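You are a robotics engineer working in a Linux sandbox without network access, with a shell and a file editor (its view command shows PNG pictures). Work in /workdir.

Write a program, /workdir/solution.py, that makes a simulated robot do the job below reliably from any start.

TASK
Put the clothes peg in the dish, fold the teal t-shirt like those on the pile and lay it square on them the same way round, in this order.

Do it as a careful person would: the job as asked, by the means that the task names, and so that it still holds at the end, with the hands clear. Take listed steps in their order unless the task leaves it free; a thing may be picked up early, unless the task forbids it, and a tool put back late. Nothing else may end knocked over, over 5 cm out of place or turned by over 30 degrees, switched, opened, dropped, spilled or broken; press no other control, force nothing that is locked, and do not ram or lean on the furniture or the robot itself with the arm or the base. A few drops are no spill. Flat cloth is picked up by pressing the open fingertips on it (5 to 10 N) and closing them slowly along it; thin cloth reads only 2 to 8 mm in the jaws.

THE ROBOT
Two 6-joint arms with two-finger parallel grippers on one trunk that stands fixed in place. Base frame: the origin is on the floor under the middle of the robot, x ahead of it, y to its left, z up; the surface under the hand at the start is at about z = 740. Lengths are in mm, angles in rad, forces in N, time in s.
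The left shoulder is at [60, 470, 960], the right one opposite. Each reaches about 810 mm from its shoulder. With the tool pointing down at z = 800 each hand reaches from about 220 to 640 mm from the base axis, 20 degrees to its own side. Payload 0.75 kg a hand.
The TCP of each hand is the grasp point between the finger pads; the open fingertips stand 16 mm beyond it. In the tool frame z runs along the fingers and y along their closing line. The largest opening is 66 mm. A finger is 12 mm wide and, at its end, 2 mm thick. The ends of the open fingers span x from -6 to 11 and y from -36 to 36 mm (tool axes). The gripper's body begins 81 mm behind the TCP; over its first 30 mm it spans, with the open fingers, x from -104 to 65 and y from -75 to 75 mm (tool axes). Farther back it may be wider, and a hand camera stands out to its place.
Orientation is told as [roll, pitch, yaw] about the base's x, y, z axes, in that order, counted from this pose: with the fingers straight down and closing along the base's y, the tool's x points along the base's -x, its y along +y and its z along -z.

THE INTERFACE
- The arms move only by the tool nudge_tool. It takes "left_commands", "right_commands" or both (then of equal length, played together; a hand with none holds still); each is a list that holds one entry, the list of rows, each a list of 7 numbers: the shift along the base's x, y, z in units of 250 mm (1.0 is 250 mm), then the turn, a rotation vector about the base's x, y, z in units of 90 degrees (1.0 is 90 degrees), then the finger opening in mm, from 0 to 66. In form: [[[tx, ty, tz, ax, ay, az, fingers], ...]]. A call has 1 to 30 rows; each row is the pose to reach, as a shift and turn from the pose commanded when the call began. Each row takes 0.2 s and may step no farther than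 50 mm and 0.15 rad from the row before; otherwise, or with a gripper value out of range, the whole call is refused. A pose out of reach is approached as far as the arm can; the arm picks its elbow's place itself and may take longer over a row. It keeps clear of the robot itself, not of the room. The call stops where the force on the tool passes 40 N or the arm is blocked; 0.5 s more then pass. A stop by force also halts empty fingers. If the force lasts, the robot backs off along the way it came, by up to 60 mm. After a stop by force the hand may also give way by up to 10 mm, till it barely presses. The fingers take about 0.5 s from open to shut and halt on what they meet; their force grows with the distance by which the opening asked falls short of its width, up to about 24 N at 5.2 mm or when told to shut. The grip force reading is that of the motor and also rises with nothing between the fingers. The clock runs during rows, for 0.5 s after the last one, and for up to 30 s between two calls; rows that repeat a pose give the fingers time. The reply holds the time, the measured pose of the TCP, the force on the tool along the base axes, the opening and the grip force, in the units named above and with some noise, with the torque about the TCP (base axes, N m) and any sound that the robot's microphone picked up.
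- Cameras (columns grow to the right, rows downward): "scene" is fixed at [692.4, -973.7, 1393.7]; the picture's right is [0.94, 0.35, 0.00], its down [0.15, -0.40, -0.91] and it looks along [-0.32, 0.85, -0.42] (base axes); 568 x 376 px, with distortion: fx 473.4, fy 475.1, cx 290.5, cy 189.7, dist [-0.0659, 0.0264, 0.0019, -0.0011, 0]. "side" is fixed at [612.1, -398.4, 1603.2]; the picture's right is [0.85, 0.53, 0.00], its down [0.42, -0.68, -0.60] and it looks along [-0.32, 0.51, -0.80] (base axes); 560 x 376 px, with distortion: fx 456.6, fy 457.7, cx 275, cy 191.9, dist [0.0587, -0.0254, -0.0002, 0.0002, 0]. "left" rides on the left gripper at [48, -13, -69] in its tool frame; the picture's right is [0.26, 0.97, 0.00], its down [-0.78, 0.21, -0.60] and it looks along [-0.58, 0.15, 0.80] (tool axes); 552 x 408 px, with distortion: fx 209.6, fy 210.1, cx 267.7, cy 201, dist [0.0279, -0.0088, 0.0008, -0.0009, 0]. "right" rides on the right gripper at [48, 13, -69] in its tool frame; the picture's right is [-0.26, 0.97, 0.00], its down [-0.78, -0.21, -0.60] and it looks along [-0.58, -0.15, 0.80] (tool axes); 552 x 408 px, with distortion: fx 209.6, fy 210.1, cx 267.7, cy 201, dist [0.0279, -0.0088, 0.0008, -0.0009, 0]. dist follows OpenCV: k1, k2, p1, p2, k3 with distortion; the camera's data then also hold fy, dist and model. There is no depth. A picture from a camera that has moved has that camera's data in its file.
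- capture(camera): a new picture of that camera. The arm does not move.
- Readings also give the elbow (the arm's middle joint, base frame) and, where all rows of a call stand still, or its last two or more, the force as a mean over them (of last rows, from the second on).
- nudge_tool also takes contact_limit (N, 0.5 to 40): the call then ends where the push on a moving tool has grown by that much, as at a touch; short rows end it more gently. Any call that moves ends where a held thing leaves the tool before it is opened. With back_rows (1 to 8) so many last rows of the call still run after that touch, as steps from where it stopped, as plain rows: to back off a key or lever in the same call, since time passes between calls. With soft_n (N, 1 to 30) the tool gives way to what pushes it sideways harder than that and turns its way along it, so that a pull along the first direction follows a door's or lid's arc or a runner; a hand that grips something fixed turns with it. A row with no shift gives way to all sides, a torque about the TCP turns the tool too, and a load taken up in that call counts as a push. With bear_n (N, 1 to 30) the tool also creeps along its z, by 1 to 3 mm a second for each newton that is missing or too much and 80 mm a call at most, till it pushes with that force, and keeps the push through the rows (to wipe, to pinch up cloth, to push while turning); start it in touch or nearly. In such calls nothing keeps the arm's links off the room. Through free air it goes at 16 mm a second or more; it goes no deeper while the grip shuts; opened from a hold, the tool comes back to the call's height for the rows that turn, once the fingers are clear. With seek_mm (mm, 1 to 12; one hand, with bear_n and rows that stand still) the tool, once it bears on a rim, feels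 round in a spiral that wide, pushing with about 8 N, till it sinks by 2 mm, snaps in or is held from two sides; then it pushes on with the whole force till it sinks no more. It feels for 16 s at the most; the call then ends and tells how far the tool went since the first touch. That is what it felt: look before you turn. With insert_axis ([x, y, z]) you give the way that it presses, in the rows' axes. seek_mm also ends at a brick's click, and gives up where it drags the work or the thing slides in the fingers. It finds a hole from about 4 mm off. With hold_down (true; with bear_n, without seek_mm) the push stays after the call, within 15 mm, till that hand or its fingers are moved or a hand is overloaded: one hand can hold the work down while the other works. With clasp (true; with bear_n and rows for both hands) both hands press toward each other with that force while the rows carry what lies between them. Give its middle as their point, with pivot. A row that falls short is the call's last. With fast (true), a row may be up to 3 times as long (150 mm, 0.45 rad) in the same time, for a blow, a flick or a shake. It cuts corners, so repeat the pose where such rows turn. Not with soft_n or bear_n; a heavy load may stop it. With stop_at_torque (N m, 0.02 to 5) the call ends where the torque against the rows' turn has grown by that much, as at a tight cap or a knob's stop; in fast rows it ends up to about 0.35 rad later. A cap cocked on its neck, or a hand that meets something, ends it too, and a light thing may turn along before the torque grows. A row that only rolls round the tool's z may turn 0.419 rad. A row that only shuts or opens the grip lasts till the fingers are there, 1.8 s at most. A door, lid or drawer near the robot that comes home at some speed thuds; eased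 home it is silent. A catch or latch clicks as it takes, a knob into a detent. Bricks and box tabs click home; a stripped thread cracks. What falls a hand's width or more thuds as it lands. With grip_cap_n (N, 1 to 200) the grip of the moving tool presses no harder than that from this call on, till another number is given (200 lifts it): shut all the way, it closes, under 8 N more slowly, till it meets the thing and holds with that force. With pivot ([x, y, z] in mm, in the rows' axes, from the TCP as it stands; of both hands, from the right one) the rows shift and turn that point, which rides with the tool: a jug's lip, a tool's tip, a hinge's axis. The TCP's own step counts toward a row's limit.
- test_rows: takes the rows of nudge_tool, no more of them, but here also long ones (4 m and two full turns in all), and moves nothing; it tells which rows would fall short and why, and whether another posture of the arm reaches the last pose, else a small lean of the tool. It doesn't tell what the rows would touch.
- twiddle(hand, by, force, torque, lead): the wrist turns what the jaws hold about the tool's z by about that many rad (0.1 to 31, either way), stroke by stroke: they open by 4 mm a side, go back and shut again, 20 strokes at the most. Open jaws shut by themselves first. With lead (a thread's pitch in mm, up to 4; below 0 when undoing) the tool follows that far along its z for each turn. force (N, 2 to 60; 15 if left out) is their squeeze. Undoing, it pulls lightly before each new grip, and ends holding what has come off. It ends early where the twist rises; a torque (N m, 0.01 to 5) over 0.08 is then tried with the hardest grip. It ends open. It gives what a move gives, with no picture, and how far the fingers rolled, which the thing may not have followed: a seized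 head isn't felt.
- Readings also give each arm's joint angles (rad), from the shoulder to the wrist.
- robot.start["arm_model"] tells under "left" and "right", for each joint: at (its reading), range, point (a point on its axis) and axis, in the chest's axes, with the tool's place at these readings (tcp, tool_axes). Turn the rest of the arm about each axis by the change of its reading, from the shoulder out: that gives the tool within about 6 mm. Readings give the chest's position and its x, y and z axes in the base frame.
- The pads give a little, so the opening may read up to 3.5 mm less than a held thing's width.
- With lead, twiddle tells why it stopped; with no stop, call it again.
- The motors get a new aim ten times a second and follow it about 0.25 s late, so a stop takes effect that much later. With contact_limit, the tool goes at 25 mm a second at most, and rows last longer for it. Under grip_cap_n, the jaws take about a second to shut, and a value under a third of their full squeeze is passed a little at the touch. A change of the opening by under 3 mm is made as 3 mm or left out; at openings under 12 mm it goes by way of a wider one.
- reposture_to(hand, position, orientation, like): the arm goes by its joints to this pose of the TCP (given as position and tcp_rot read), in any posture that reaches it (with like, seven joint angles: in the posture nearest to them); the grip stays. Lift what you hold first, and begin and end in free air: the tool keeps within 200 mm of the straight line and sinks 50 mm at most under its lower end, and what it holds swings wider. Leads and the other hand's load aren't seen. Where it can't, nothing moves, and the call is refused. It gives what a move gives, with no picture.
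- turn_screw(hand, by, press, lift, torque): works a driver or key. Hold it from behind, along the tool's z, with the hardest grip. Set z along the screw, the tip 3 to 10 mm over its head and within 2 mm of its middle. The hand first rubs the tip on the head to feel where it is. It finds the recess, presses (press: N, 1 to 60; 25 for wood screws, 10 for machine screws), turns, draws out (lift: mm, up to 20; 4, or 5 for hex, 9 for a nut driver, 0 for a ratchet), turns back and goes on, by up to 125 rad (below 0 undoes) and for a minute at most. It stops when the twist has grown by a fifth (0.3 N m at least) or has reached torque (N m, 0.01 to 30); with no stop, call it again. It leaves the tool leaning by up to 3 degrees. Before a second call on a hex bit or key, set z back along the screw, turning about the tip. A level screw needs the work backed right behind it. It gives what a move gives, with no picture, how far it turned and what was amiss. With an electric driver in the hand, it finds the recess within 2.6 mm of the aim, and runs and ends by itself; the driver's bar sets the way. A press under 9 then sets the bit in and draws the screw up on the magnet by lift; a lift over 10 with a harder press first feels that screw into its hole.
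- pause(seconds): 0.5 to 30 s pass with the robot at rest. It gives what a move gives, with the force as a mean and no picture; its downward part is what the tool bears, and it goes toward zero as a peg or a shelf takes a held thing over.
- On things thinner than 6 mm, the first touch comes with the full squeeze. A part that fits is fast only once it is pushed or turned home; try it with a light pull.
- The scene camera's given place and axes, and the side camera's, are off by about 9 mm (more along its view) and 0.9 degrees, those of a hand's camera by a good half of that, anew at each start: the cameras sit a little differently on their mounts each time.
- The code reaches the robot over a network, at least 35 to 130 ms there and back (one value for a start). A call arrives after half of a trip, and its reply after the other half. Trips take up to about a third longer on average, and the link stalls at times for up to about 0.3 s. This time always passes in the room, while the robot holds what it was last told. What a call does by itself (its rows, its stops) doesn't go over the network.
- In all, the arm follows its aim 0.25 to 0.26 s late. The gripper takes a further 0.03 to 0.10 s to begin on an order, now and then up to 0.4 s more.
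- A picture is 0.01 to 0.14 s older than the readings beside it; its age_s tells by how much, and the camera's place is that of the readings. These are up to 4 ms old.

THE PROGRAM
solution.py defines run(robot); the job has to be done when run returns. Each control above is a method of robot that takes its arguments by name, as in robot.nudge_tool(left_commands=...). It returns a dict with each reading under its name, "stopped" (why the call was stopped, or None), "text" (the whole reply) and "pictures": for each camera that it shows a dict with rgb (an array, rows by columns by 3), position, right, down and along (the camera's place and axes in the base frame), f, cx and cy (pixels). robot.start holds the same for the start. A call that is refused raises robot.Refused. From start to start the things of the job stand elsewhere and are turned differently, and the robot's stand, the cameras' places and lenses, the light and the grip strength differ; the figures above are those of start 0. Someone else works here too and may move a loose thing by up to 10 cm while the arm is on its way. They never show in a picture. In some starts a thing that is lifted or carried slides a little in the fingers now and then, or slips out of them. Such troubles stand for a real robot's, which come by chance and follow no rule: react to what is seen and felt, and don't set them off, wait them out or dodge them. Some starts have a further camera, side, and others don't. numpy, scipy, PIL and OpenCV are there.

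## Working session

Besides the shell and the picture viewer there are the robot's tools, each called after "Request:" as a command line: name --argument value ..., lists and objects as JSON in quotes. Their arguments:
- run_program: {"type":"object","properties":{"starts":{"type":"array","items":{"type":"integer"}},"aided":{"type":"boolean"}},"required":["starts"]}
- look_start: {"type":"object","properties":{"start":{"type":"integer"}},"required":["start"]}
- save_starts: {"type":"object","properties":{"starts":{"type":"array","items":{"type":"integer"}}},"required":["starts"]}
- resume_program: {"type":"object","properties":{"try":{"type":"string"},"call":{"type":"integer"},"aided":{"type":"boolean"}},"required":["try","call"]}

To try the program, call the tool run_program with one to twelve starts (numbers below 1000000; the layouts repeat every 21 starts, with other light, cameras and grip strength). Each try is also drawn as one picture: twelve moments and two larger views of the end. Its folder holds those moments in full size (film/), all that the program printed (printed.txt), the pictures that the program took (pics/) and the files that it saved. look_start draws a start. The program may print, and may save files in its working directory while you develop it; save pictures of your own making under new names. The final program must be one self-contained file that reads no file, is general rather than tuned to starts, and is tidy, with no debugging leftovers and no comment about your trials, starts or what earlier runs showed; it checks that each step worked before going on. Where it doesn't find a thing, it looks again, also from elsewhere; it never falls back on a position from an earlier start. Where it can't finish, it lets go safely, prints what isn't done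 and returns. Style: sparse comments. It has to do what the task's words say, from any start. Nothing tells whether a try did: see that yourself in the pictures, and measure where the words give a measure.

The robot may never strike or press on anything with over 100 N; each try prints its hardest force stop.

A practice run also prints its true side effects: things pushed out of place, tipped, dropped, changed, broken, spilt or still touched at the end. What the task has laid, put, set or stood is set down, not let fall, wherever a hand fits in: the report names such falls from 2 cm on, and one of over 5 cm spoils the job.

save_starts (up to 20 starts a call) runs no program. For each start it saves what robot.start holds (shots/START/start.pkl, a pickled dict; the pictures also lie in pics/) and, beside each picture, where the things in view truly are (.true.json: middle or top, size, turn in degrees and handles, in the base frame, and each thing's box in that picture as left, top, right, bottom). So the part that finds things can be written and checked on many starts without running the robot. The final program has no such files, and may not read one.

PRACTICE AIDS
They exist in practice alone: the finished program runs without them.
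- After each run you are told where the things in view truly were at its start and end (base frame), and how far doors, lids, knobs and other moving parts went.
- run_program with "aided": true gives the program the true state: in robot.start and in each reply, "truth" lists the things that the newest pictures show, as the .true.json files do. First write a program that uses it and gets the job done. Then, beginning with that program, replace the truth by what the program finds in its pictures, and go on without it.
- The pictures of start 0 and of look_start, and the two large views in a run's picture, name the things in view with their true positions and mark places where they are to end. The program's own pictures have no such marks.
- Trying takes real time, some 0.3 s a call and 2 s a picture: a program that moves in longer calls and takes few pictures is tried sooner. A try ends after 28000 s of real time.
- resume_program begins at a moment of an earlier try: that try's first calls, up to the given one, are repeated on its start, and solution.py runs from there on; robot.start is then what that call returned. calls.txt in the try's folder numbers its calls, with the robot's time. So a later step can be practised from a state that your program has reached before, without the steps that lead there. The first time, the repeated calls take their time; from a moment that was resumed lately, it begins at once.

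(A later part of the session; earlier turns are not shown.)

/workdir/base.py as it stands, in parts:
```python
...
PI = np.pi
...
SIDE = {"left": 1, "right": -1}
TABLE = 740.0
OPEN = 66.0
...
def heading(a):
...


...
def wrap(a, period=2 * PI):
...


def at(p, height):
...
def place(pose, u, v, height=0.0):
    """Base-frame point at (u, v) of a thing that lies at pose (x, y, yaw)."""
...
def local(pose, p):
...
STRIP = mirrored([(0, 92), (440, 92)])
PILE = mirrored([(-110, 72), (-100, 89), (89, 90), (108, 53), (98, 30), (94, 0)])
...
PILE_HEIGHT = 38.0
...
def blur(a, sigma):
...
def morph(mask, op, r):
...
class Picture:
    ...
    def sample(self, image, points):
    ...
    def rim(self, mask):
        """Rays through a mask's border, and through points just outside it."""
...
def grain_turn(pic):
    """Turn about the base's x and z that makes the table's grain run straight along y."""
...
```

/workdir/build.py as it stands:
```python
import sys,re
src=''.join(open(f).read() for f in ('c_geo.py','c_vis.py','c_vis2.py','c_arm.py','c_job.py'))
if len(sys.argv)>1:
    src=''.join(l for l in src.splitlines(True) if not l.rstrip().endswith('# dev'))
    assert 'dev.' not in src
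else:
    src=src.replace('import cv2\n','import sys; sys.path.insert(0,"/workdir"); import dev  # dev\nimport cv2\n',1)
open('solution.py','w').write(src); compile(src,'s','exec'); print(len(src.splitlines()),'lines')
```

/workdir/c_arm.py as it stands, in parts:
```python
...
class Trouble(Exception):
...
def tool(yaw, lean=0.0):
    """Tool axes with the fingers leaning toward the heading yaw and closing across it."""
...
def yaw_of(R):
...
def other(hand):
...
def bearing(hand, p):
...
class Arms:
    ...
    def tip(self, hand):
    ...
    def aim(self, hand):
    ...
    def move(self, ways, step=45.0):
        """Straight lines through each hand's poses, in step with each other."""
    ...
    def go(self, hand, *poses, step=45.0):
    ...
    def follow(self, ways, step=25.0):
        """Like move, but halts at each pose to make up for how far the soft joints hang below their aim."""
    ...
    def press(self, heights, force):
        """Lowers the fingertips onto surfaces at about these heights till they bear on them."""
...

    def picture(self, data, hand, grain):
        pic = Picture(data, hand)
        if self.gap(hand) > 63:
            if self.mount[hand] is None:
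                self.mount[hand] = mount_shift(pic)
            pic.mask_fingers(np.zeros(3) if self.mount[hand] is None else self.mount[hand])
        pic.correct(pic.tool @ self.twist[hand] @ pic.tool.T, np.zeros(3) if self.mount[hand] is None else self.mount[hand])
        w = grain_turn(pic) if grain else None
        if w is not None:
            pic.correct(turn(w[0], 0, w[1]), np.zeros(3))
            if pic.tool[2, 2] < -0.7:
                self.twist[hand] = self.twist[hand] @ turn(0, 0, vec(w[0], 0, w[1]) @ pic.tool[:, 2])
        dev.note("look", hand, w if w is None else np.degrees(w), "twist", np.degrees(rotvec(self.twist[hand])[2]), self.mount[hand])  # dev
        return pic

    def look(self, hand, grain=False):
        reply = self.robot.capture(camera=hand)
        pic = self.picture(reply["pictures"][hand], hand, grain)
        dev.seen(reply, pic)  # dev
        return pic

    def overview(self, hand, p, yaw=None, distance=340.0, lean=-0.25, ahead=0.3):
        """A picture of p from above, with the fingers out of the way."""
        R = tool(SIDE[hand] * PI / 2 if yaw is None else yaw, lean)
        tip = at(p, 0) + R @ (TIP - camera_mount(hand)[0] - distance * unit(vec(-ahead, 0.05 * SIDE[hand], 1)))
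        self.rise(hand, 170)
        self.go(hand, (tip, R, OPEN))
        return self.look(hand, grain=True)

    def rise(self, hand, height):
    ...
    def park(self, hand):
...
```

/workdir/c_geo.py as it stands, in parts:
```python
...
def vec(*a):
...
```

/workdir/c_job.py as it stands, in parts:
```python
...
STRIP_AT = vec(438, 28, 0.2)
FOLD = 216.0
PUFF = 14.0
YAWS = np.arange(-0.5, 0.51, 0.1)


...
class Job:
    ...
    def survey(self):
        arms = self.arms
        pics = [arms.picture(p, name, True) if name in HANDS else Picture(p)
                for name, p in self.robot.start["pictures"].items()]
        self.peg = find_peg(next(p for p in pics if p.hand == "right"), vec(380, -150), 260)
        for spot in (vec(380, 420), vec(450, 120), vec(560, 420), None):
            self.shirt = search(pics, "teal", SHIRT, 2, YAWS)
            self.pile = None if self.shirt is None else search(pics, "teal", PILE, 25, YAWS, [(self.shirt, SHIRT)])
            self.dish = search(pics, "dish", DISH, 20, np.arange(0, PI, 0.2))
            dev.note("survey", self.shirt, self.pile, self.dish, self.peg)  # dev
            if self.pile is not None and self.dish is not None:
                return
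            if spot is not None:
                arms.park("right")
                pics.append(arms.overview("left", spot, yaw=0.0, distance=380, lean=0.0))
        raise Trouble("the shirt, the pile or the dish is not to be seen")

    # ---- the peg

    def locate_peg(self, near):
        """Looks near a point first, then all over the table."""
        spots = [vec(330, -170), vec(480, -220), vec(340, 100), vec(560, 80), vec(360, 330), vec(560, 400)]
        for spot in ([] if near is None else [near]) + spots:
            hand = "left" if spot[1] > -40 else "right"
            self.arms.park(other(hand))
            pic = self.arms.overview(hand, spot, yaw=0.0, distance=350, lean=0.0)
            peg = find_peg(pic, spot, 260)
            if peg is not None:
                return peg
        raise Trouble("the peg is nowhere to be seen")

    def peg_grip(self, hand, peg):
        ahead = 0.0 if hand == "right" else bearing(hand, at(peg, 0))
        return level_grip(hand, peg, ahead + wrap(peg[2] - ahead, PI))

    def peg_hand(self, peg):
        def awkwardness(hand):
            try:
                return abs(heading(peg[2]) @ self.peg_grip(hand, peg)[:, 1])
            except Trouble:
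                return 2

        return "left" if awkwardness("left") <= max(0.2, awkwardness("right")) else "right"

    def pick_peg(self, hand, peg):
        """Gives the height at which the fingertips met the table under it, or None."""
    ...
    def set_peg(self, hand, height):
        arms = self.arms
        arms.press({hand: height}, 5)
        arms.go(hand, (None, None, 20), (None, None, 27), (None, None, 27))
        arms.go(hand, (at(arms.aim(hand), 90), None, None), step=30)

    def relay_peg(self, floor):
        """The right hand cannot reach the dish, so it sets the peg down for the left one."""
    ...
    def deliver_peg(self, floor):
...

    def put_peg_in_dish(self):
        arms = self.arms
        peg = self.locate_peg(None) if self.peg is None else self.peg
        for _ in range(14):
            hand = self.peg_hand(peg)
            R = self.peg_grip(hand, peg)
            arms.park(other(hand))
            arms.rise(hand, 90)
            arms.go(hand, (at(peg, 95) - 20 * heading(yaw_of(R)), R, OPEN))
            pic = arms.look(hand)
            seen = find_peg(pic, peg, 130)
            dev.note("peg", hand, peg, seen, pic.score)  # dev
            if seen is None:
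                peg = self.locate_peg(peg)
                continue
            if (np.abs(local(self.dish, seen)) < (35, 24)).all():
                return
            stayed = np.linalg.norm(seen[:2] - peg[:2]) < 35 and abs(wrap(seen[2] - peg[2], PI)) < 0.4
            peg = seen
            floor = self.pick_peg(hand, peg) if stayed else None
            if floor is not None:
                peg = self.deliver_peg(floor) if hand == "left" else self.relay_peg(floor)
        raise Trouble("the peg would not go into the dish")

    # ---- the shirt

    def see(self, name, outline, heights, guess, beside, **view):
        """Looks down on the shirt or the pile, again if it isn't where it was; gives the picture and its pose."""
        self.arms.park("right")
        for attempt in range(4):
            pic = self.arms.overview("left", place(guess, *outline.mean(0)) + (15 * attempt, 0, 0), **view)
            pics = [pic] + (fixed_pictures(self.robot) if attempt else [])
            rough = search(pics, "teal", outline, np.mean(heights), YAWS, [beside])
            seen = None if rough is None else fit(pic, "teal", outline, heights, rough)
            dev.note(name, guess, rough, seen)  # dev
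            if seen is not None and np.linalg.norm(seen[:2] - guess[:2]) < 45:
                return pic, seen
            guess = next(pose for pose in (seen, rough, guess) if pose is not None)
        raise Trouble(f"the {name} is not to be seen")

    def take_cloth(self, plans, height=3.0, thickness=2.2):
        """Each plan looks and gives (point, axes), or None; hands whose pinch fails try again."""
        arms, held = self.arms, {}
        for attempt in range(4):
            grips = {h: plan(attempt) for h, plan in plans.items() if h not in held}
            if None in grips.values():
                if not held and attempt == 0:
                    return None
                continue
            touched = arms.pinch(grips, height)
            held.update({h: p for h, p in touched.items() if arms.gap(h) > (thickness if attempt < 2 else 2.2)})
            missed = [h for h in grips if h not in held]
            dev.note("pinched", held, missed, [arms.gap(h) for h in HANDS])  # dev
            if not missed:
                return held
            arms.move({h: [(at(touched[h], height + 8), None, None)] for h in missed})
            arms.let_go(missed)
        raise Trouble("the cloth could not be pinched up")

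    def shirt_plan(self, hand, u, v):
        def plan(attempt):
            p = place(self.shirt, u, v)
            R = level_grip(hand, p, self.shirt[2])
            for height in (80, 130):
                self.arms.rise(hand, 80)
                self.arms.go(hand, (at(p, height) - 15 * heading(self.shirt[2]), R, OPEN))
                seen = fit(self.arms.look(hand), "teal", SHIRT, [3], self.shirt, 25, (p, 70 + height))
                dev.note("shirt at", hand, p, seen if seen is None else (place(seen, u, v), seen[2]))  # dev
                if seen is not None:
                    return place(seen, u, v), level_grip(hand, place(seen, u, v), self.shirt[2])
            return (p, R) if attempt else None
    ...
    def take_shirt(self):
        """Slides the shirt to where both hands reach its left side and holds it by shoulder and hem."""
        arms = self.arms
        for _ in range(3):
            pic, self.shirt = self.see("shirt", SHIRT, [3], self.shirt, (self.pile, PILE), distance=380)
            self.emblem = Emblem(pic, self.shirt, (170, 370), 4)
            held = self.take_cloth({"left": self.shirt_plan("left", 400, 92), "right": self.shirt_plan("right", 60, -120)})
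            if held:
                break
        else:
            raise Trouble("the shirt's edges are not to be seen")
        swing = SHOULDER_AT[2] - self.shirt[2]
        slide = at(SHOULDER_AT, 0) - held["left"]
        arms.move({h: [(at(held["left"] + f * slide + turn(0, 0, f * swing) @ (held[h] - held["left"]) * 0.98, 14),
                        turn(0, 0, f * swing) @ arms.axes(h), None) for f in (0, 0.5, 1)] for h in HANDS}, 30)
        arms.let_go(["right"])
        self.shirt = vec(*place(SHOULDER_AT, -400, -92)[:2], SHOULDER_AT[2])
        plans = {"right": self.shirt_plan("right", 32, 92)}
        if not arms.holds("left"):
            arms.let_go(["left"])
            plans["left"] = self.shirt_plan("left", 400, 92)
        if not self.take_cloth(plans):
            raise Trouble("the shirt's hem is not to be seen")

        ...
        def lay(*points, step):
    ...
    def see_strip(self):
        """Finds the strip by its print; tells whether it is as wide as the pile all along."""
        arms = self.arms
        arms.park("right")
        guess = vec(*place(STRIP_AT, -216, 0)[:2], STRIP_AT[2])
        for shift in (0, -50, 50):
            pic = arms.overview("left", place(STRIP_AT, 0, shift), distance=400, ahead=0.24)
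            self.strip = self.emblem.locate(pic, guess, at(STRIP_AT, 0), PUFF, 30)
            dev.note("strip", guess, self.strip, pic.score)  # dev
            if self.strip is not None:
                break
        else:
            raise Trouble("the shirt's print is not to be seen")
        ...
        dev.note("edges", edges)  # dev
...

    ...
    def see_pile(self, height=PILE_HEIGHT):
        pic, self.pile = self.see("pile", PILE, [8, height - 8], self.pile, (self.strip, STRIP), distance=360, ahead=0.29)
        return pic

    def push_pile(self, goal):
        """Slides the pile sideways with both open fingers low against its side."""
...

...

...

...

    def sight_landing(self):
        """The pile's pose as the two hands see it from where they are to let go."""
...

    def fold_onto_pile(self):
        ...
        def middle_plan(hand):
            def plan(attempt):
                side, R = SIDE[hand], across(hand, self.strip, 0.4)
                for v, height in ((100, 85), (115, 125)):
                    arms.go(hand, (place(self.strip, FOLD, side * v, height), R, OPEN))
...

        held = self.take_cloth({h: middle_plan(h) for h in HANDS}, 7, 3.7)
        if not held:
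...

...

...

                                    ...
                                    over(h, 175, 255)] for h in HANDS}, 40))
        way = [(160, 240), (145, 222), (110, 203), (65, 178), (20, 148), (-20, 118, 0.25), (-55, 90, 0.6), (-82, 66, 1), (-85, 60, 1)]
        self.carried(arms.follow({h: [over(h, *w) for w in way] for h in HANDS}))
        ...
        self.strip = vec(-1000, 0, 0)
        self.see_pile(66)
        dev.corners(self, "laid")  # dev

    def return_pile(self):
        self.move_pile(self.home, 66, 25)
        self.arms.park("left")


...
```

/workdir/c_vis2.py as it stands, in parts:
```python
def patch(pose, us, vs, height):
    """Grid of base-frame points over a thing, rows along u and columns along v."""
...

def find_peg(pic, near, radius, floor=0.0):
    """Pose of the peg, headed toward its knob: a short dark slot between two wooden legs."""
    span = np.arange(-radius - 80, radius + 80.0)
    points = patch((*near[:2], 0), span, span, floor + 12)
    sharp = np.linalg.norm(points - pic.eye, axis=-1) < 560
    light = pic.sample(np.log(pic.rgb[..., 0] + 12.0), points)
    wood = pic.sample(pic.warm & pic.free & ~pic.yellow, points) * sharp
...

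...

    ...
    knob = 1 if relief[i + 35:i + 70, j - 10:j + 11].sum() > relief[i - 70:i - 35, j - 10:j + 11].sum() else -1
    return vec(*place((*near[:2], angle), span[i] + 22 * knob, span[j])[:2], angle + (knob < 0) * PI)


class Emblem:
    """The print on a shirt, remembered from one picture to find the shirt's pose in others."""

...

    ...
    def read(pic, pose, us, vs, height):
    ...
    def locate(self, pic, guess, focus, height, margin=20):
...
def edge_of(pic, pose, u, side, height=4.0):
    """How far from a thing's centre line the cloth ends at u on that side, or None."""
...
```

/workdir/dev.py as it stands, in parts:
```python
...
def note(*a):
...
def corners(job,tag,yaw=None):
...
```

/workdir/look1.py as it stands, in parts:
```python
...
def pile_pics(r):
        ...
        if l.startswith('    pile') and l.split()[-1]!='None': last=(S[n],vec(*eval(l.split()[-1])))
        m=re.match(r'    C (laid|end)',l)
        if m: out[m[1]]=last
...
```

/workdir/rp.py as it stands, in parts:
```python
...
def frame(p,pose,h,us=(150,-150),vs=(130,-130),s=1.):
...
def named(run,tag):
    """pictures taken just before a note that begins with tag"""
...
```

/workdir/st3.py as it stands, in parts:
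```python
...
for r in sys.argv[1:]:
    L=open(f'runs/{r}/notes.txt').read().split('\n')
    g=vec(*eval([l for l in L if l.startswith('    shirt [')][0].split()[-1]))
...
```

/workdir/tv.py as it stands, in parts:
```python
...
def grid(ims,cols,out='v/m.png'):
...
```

View /workdir/v/m.png

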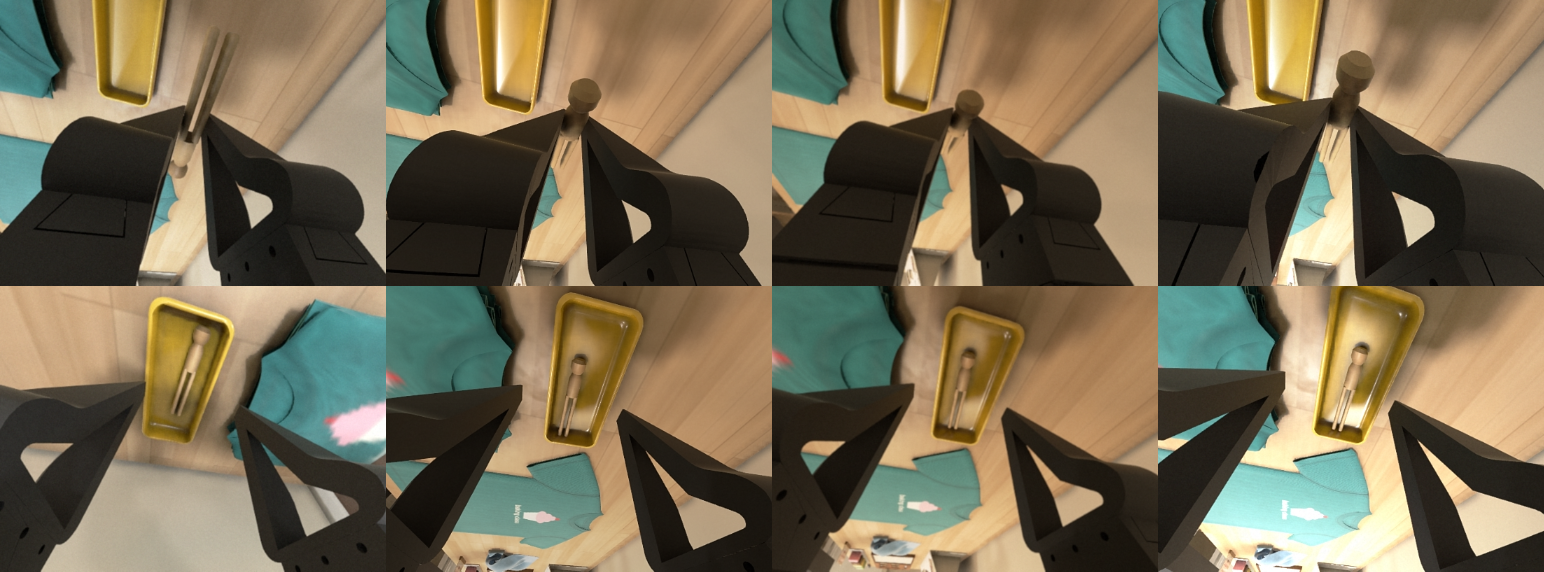

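```bash
cd /workdir && grep -l "left the tool" runs/*/notes.txt runs/*/printed.txt 2>/dev/null; grep -h "left the tool" runs/*/notes.txt runs/*/printed.txt | cut -c1-150; for r in runs/01[167]*/notes.txt; do echo -n "${r:5:12} "; grep -E "^    (survey|peg )" $r | awk '{ if($1=="survey") printf "%s ",$5; else printf "| %s %s %s ",substr($2,1,1),$4,$5}'; echo; done; grep -h "slid\|thud\|sound" runs/*/notes.txt | cut -c1-200 | head
```

```text
runs/007_start0/notes.txt
runs/008_start0/notes.txt
runs/008_start46/notes.txt
runs/008_start68/notes.txt
runs/008_start90/notes.txt
runs/011_start0/notes.txt
runs/016_start65/notes.txt
runs/017_start24/notes.txt
[37] close t=54.5 r=425 |l 422,97,749 lag=0,0,0 F=-1,0,3 gap=14.8 |r 457,-52,746 lag=0,0,0 F=-4,-3,2 gap=12.9 stopped in row 3 (left hand): the held t
[34] close t=71.9 r=525 |l 503,155,746 lag=0,0,0 F=3,-1,2 gap=14.4 |r 350,18,743 lag=0,0,0 F=2,4,3 gap=11.8 stopped in row 5 (left hand): the held thi
[64] close t=137.1 r=920 |l 554,214,744 lag=0,0,0 F=-5,2,0 gap=4.6 |r 412,63,745 lag=0,0,0 F=-5,-10,1 gap=4.6 stopped in row 8 (right hand): the held 
[29] lift t=62.3 r=403 |l 428,176,770 lag=0,0,0 F=-1,1,0 gap=3.4 |r 284,5,764 lag=0,0,0 F=3,6,-0 gap=0.0 stopped in row 2 (right hand): the held thing
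[16] close t=35.6 r=218 |l 551,123,742 lag=0,0,0 F=2,-2,2 gap=5.2 |r 401,-34,742 lag=0,0,0 F=2,3,1 gap=5.9 stopped in row 12 (left hand): the held thi
[40] close t=74.8 r=482 |l 558,166,743 lag=0,0,0 F=1,-1,3 gap=7.3 |r 406,11,747 lag=0,0,0 F=1,2,2 gap=8.4 stopped in row 4 (left hand): the held thing
[58] close t=115.2 r=693 |l 497,210,743 lag=0,0,0 F=-2,1,5 gap=13.8 |r 350,63,742 lag=0,0,0 F=-4,-7,2 gap=13.5 stopped in row 3 (right hand): the held
[71] lift t=140.4 r=828 |l 614,213,754 lag=0,0,0 F=1,-0,-0 gap=2.7 |r 461,54,768 lag=0,0,0 F=-7,-11,1 gap=0.0 stopped in row 2 (right hand): the held 
[89] settle<lay_on_pile t=156 |l 489,311,982 lag=0,0,0 F=-0,-0,-1 gap=0.0 |r 497,116,989 lag=0,0,0 F=-9,-10,-3 gap=4.9 stopped in row 1 (left hand): t
[87] pinch<take_cloth t=152 |l 448,92,748 lag=0,0,0 F=2,-0,2 gap=5.0 |r 466,-28,749 lag=0,0,0 F=0,1,2 gap=10.8 stopped in row 8 (right hand): the held
[44] pinch<take_cloth t=66 |l 591,224,742 lag=0,0,0 F=1,-1,4 gap=7.4 |r 252,26,738 lag=0,0,0 F=-0,-4,2 gap=6.4 stopped in row 8 (right hand): the held
011_start0/n [385,-183,6.0] | r [395,-183,5.9] 1.35 | l [294,-134,5.1] 0.69 | l [533,439,4.7] 0.40 
011_start25/ [334,-112,3.3] | r [328,-114,3.3] 0.95 | l [303,-135,1.91] 0.46 | l [529,440,1.65] 0.45 
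011_start43/ [309,-137,5.3] | l [303,-154,5.3] 0.71 | l [492,436,4.7] 0.42 
011_start65/ [280,-198,4.2] | r [286,-196,4.2] 0.61 | l [299,-28,5.2] 0.80 | l [525,539,4.6] 0.80 
016_start0/n [385,-183,6.0] | r [396,-184,5.9] 1.36 | l [292,-134,5.1] 0.71 | l [532,436,4.7] 0.42 
016_start25/ [334,-112,3.3] | r [328,-114,3.3] 0.95 | l [302,-135,1.94] 0.46 | l [531,440,1.60] 0.39 
016_start43/ [309,-137,5.3] | l [304,-154,5.3] 0.74 | l [491,436,4.7] 0.43 
016_start65/ [280,-198,4.2] | r [286,-196,4.2] 0.63 | l [301,-29,5.2] 0.77 | l [527,541,4.6] 0.69 
017_start24/ [245,-118,3.3] | r [238,-124,3.3] 0.77 | l [283,-99,1.91] 0.47 | l [509,510,1.52] 0.74 
017_start26/ [335,-157,3.2] | r [331,-160,3.2] 1.10 | l [310,-128,1.91] 0.51 | l [527,431,1.57] 0.40 
017_start27/ [303,-192,2.8] | r [305,-193,2.7] 0.64 | l [297,-147,1.99] 0.32 | l [546,432,1.49] 0.27 
017_start29/ [253,-154,3.2] | r [265,-151,3.1] 0.66 | l [296,-136,2.0] 0.32 | l [530,449,1.62] 0.29 
017_start33/ [266,-133,0.92] | l [269,-148,0.97] 0.83 | l [489,455,1.62] 0.18 
017_start36/ [283,-176,3.2] | r [274,-178,3.2] 0.83 | l [290,-67,1.96] 0.57 | l [548,542,1.55] 0.79 
017_start43/ [309,-137,5.3] | l [304,-154,5.3] 0.73 | l [492,438,4.7] 0.42 
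017_start65/ [280,-198,4.2] | r [286,-196,4.2] 0.61 | l [300,-27,5.2] 0.76 | l [525,536,4.6] 0.75 
```

```bash
cd /workdir && cat > st4.py <<'E'
import sys,re,glob
from rp import *
ims=[]
for r in sys.argv[1:]:
    L=[l for l in open(f'runs/{r}/notes.txt') if l.startswith('    peg ')]
    for l,p in zip(L,named(r,'peg ')):
        g=vec(*eval(l.split()[2])); s=find_peg(p,g,130)
        if s is None: s=g
        im=frame(p,s,12,(85,-85),(24,-24),.45); cv2.line(im,(0,189),(20,189),(0,0,255),1); 
        for d in (-50,50): cv2.line(im,(0,int(189+d/.45)),(10,int(189+d/.45)),(255,0,0),1)
        cv2.putText(im,r[9:]+l.split()[1][0]+' %.2f'%p.score,(2,12),0,.4,(0,0,0),1); ims.append(im)
grid(ims,(len(ims)+1)//2)
E
rm -f v/m.png; python3 st4.py 017_start{43,65,24,26,27,29,33,36} 016_start{0,25}
```

```text
(no output)
```

View /workdir/v/m.png

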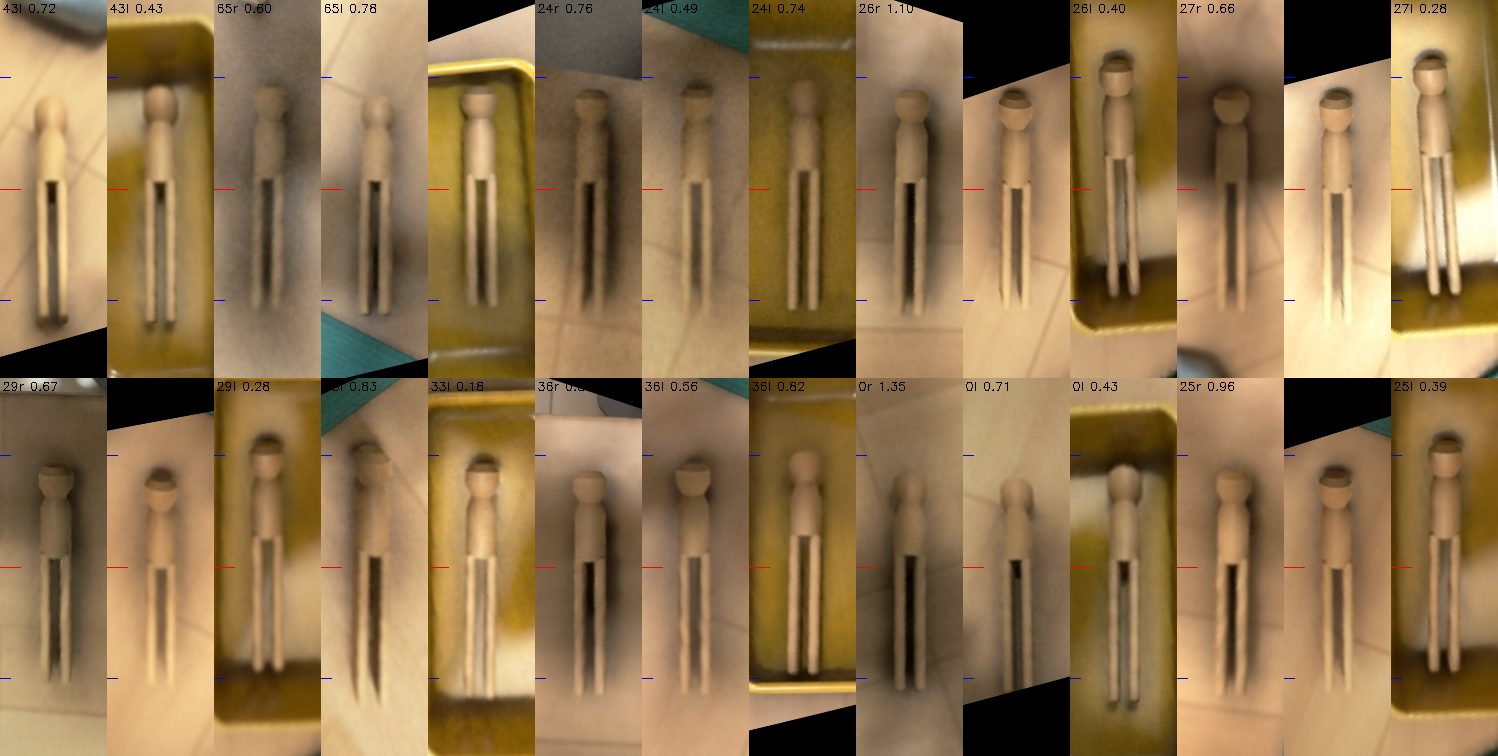

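```bash
cd /workdir && python3 - <<'E'
s=open('c_vis2.py').read()
s=s.replace('span[i] + 22 * knob','span[i] + 17 * knob')
s=s.replace('''class Emblem:''','''def wood_in_dish(pic, near):
    """Area in square mm of what looks like wood inside the dish's rim."""
    r, g, b = np.moveaxis(blur(pic.rgb, 0.7), -1, 0)
    inside = morph(pic.dish, cv2.MORPH_ERODE, 5) & pic.free & pic.warm & (g - b < 0.6 * (r - b))
    span = np.arange(-120, 120.0)
    return pic.sample(inside, patch(near, span, span, 14)).sum()


class Emblem:''')
open('c_vis2.py','w').write(s)
E
python3 build.py; cp solution.py base.py; python3 - <<'E'
from rp import *
for r in [f'017_start{k}' for k in (43,65,24,26,27,29,33,36)]+['016_start0','016_start25']:
    L=[l for l in open(f'runs/{r}/notes.txt') if l.startswith('    dish')]; d=vec(*eval(L[-1].split()[-1]))
    print(r,[int(wood_in_dish(p,d)) for p in named(r,'dish')],int(wood_in_dish(named(r,'peg ')[-1],d)))
E
```

```text
1041 lines
017_start43 [113] 1400
017_start65 [1, 0] 841
017_start24 [1478] 1098
017_start26 [133] 2965
017_start27 [0] 1388
017_start29 [1332] 3728
017_start33 [43] 2262
017_start36 [657] 1488
016_start0 [381] 1271
016_start25 [1989] 5122
```

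```bash
cd /workdir && python3 - <<'E'
s=open('c_vis2.py').read()
a=s.index('def wood_in_dish'); b=s.index('class Emblem')
s=s[:a]+s[b:]
s=s.replace('def find_peg(pic, near, radius, floor=0.0):','def find_peg(pic, near, radius, channel=0):').replace('floor + 12','12').replace('pic.rgb[..., 0] + 12.0','pic.rgb[..., channel] + 12.0')
open('c_vis2.py','w').write(s)
E
python3 build.py; cp solution.py base.py; python3 - <<'E'
from rp import *
def sc(p,d):
    o=[]
    for c in (0,1,2):
        find_peg(p,d,50,c); o.append(p.score)
    return o
for r in [f'017_start{k}' for k in (43,65,24,26,27,29,33,36)]+['016_start0','016_start25']:
    L=[l for l in open(f'runs/{r}/notes.txt') if l.startswith('    dish')]; d=vec(*eval(L[-1].split()[-1]))
    print(r,dev.fmt([sc(p,d) for p in named(r,'dish')]),dev.fmt(sc(named(r,'peg ')[-1],d)))
E
```

```text
1033 lines
017_start43 [[0.00,0.01,-0.00]] [0.42,0.38,0.35]
017_start65 [[0.20,0.12,0.03],[0.09,0.01,0.07]] [0.73,0.76,1.11]
017_start24 [[0.00,0.01,-0.00]] [0.74,0.77,1.32]
017_start26 [[-0.00,-0.00,-0.00]] [0.40,0.38,0.41]
017_start27 [[0.01,0.01,-0.00]] [0.27,0.28,0.36]
017_start29 [[-0.00,-0.00,-0.00]] [0.28,0.24,0.20]
017_start33 [[0.04,0.02,0.16]] [0.18,0.17,0.13]
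017_start36 [[0.01,0.01,0.01]] [0.82,0.86,1.36]
016_start0 [[0.00,0.00,0.00]] [0.43,0.39,0.40]
016_start25 [[0.26,0.29,0.02]] [0.39,0.35,0.32]
```

```bash
cd /workdir && python3 - <<'E'
def sub(s,a,b,n=1):
    assert a in s,a
    return s.replace(a,b) if n==0 else s.replace(a,b,n)
s=open('c_vis2.py').read()
s=sub(s,'def find_peg(pic, near, radius, channel=0):','def find_peg(pic, near, radius):'); s=sub(s,'[..., channel]','[..., 0]')
s=s.rstrip('\n')+'''


def extent(pic, pose, height):
    """Where the cloth around a pose ends: [[near, right], [far, left]]."""
    span = np.arange(-190, 191, 2.0)
    cloth = morph(pic.sample(pic.teal & pic.free, patch(pose, span, span, height)) > 0.5, cv2.MORPH_OPEN, 2)
    labels = cv2.connectedComponents(cloth.astype(np.uint8))[1]
    points = span[np.argwhere(labels == np.bincount(labels[cloth], minlength=1).argmax())]
    return np.array([points.min(0), points.max(0)])
'''
open('c_vis2.py','w').write(s)

s=open('c_arm.py').read()
s=sub(s,'def picture(self, data, hand, grain):','def picture(self, data, hand):')
s=sub(s,'w = grain_turn(pic) if grain else None','w = grain_turn(pic)')
s=sub(s,'def look(self, hand, grain=False):','def look(self, hand):')
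s=sub(s,'hand, grain)\n        dev.seen','hand)\n        dev.seen')
s=sub(s,'self.look(hand, grain=True)','self.look(hand)')
s=sub(s,'def overview(self, hand, p, yaw=None, distance=340.0, lean=-0.25, ahead=0.3):','def overview(self, hand, p, yaw, lean, distance, ahead=0.3):')
s=sub(s,'R = tool(SIDE[hand] * PI / 2 if yaw is None else yaw, lean)\n        tip = at(p, 0) + R','R = tool(yaw, lean)\n        tip = p + R')
open('c_arm.py','w').write(s)

s=open('c_job.py').read()
s=sub(s,'arms.picture(p, name, True)','arms.picture(p, name)')
s=sub(s,'arms.overview("left", spot, yaw=0.0, distance=380, lean=0.0)','arms.overview("left", at(spot, 0), 0, 0, 380)')
s=sub(s,'self.arms.overview(hand, spot, yaw=0.0, distance=350, lean=0.0)','self.arms.overview(hand, at(spot, 0), 0, 0, 350)')
s=sub(s,'FOLD = 216.0','FOLD = 211.0')
s=sub(s,'''                return peg
        raise Trouble("the peg is nowhere to be seen")
''','''                return peg

    def sight_peg(self, hand, peg):
        """A close look at the peg from over where it should be."""
        arms, R = self.arms, self.peg_grip(hand, peg)
        arms.park(other(hand))
        arms.rise(hand, 90)
        for back, height in ((20, 95), (70, 115), (-25, 125)):
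            arms.go(hand, (at(peg, height) - back * heading(yaw_of(R)), R, OPEN))
            pic = arms.look(hand)
            seen = find_peg(pic, peg, 130)
            dev.note("peg", hand, peg, seen, pic.score)  # dev
            if seen is not None:
                return seen
''')
s=sub(s,'''        arms.go(hand, (at(arms.aim(hand), 90), None, None), step=30)
''','''        # The arm draws back a little as it starts to rise.
        out = arms.aim(hand) + 6 * heading(bearing(hand, arms.aim(hand)))
        arms.go(hand, (at(out, 22), None, None), (at(out, 90), None, None), step=30)
''')
a=s.index('    def put_peg_in_dish'); b=s.index('    # ---- the shirt')
s=s[:a]+'''    def put_peg_in_dish(self):
        peg = self.locate_peg(None) if self.peg is None else self.peg
        for _ in range(14):
            if peg is None:
                raise Trouble("the peg is nowhere to be seen")
            hand = self.peg_hand(peg)
            seen = self.sight_peg(hand, peg)
            if seen is None:
                seen = self.locate_peg(peg)
                # Glare in the dish can hide a peg that was let go there and lies nowhere else.
                if seen is None and self.in_dish(peg):
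                    return
                peg = seen
                continue
            if self.in_dish(seen):
                return
            stayed = np.linalg.norm(seen[:2] - peg[:2]) < 35 and abs(wrap(seen[2] - peg[2], PI)) < 0.4
            peg = seen
            floor = self.pick_peg(hand, peg) if stayed else None
            if floor is not None:
                peg = self.deliver_peg(floor) if hand == "left" else self.relay_peg(floor)
        raise Trouble("the peg would not go into the dish")

    def in_dish(self, peg):
        return (np.abs(local(self.dish, peg)) < (40, 24)).all()

'''+s[b:]
s=sub(s,'beside, **view):','beside, *view):')
s=sub(s,'self.arms.overview("left", place(guess, *outline.mean(0)) + (15 * attempt, 0, 0), **view)','self.arms.overview("left", place(guess, *outline.mean(0), heights[-1]) + (15 * attempt, 0, 0), *view)')
s=sub(s,'(self.pile, PILE), distance=380)','(self.pile, PILE), PI / 2, -0.25, 380)')
s=sub(s,'arms.overview("left", place(STRIP_AT, 0, shift), distance=400, ahead=0.24)','arms.overview("left", place(STRIP_AT, 0, shift), PI / 2, -0.25, 410, 0.26)')
s=sub(s,'(self.strip, STRIP), distance=360, ahead=0.29)','(self.strip, STRIP), 1.45, -0.25, 390, 0.27)')
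s=sub(s,'def take_cloth(self, plans, height=3.0, thickness=2.2):','def take_cloth(self, plans, height=3.0):')
s=sub(s,'> (thickness if attempt < 2 else 2.2)}','> 2.2}')
s=sub(s,', 7, 3.7)',', 7)')
s=sub(s,'''            if not missed:
                return held
            arms.move({h: [(at(touched[h], height + 8), None, None)] for h in missed})
''','''            if not missed:
                return held
            arms.move({h: [(at(p, height + 8), None, None)] for h, p in touched.items()})
''')
s=sub(s,'for height in (80, 130):','for height in (105, 150):')
s=sub(s,'(p, 70 + height)','(p, 90 + height)')
s=sub(s,'((100, 85), (115, 125))','((95, 68), (115, 120))')
a=s.index('    def push_pile'); b=s.index('    def sight_landing')
s=s[:a]+'''    def push_pile(self, goal, height):
        """Slides the pile sideways with both open fingers low against its side; gives where it lay."""
        arms, start = self.arms, self.pile
        side = np.sign(start[1] - goal[1])

        def facing(yaw, lean):
            return tool(yaw - side * PI / 2, lean)

        # On the left, the hand first leans in to keep clear of the wall.
        arms.rise("left", 150)
        arms.go("left", (place(start, 0, side * 30, 190), facing(start[2], -0.2 * side), OPEN),
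                (place(start, 0, side * 95, 150), None, None), (place(start, 0, side * 112, 100), None, None))
        pic = arms.look("left")
        seen = self.pile_emblem.locate(pic, start, at(start, 0), height, 25)
        start = start if seen is None else vec(*seen[:2], start[2])
        edge = edge_of(pic, start, 0, side, 6)
        dev.note("edge", self.pile, seen, pic.score, edge)  # dev
        if edge is not None:
            start = vec(*place(start, 0, side * np.clip(edge - 89, -30, 30))[:2], start[2])
        behind = place(start, 0, side * 118)
        arms.go("left", (at(behind, 70), None, None), (at(behind, 16), None, None), step=25)
        arms.press({"left": 0}, 4)
        floor = np.clip(arms.tip("left")[2] - TABLE, -8, 6)

        # The pile moves straight away from the line of the two fingers.
        yaw = np.clip(side * (goal[0] - start[0]) / max(abs(goal[1] - start[1]), 150), -0.12, 0.12)
        way = place((*goal[:2], yaw), 0, side * 100) - behind
        count = int(np.linalg.norm(way) / 45) + 1
        arms.follow({"left": [(at(behind + f * way, floor + 1), facing(yaw, 0.15), None)
                              for f in np.arange(1, count + 1) / count]}, 16)
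        back = at(arms.tip("left"), 0) + side * 30 * heading(yaw + PI / 2)
        arms.go("left", (at(back, 25), None, None), (at(back, 150), None, None))
        self.pile = vec(*goal[:2], yaw)
        dev.corners(self, "pushed")  # dev
        return start

    def move_pile(self, goal, height):
        """Gives a picture of the pile at its goal, and where it lay before."""
        starts = []
        for _ in range(3):
            starts.append(self.push_pile(goal, height))
            pic = self.see_pile(height)
            if abs(self.pile[1] - goal[1]) < 32 and abs(self.pile[2]) < 0.3:
                return pic, starts[0]
        raise Trouble("the pile would not slide into place")

    def bring_pile(self):
        """The right hand cannot reach the pile, so the left one slides it up to the strip."""
        pic = self.see_pile()
        self.home = self.pile
        self.pile_emblem = Emblem(pic, self.home, (-104, 60), PILE_HEIGHT)
        x = max(self.home[0], NEAREST + 12)
        y = next(y for y in range(150, 600, 2) if local(self.strip, (x + 100, y - 94))[1] > 116)
        pic, self.home = self.move_pile(vec(x, y), PILE_HEIGHT)
        self.bare = self.pile, extent(pic, self.pile, 30)
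        dev.note("bare", self.bare)  # dev

'''+s[b:]
s=sub(s,'PUFF = 14.0\n','PUFF = 14.0\nNEAREST = 320.0\n')
s=sub(s,'(-55, 90, 0.6), (-82, 66, 1), (-85, 60, 1)]','(-58, 90, 0.6), (-88, 66, 1), (-92, 60, 1)]')
s=sub(s,'''        self.see_pile(66)
        dev.corners(self, "laid")  # dev
''','''        arms.park("right")
        pose, bare = self.bare
        pic = arms.overview("left", at(pose, 30), 1.45, -0.25, 390, 0.27)
        guess = vec(*place(pose, -330, 0)[:2], pose[2])
        top = self.emblem.locate(pic, guess, at(pose, 0), 62, 25)
        dev.note("packet", pose, None if top is None else (local(pose, place(top, 330, 0)), top[2] - pose[2]), pic.score, extent(pic, pose, 45) - bare)  # dev
        dev.corners(self, "laid")  # dev
        self.pile = pile
''')
s=sub(s,'self.move_pile(self.home, 66, 25)','self.move_pile(vec(max(self.home[0], NEAREST), self.home[1]), 62)')
open('c_job.py','w').write(s)
s=open('look1.py').read()
s=sub(s,"        m=re.match(r'    C (laid","        if l.startswith('    packet'): last=(S[n],vec(*eval(l.split()[1])))\n        m=re.match(r'    C (laid")
open('look1.py','w').write(s)
open('sum.sh','w').write('''for r in "$@"; do echo == $r; grep -E "edges|  edge |packet|  off|C (pushed|laid)|rror|stopped|NOT|OUT|^    pinched.*\\[(left|right)|rouble" runs/$r/notes.txt | sed -E 's/C pushed \\[\\[.*\\]\\] [0-9]+ \\[[0-9,.]*\\]/pushed/; s/ \\[6[0-9.]*,6[0-9.]*\\]//; s/^ +//; s/^(C laid.*) \\[\\[.*$/\\1/' | cut -c1-150; grep "^    pinched" runs/$r/notes.txt | tail -1 | awk '{print "gaps",$NF}'; done''')
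E
python3 build.py && cp solution.py base.py
```

```text
1077 lines
```

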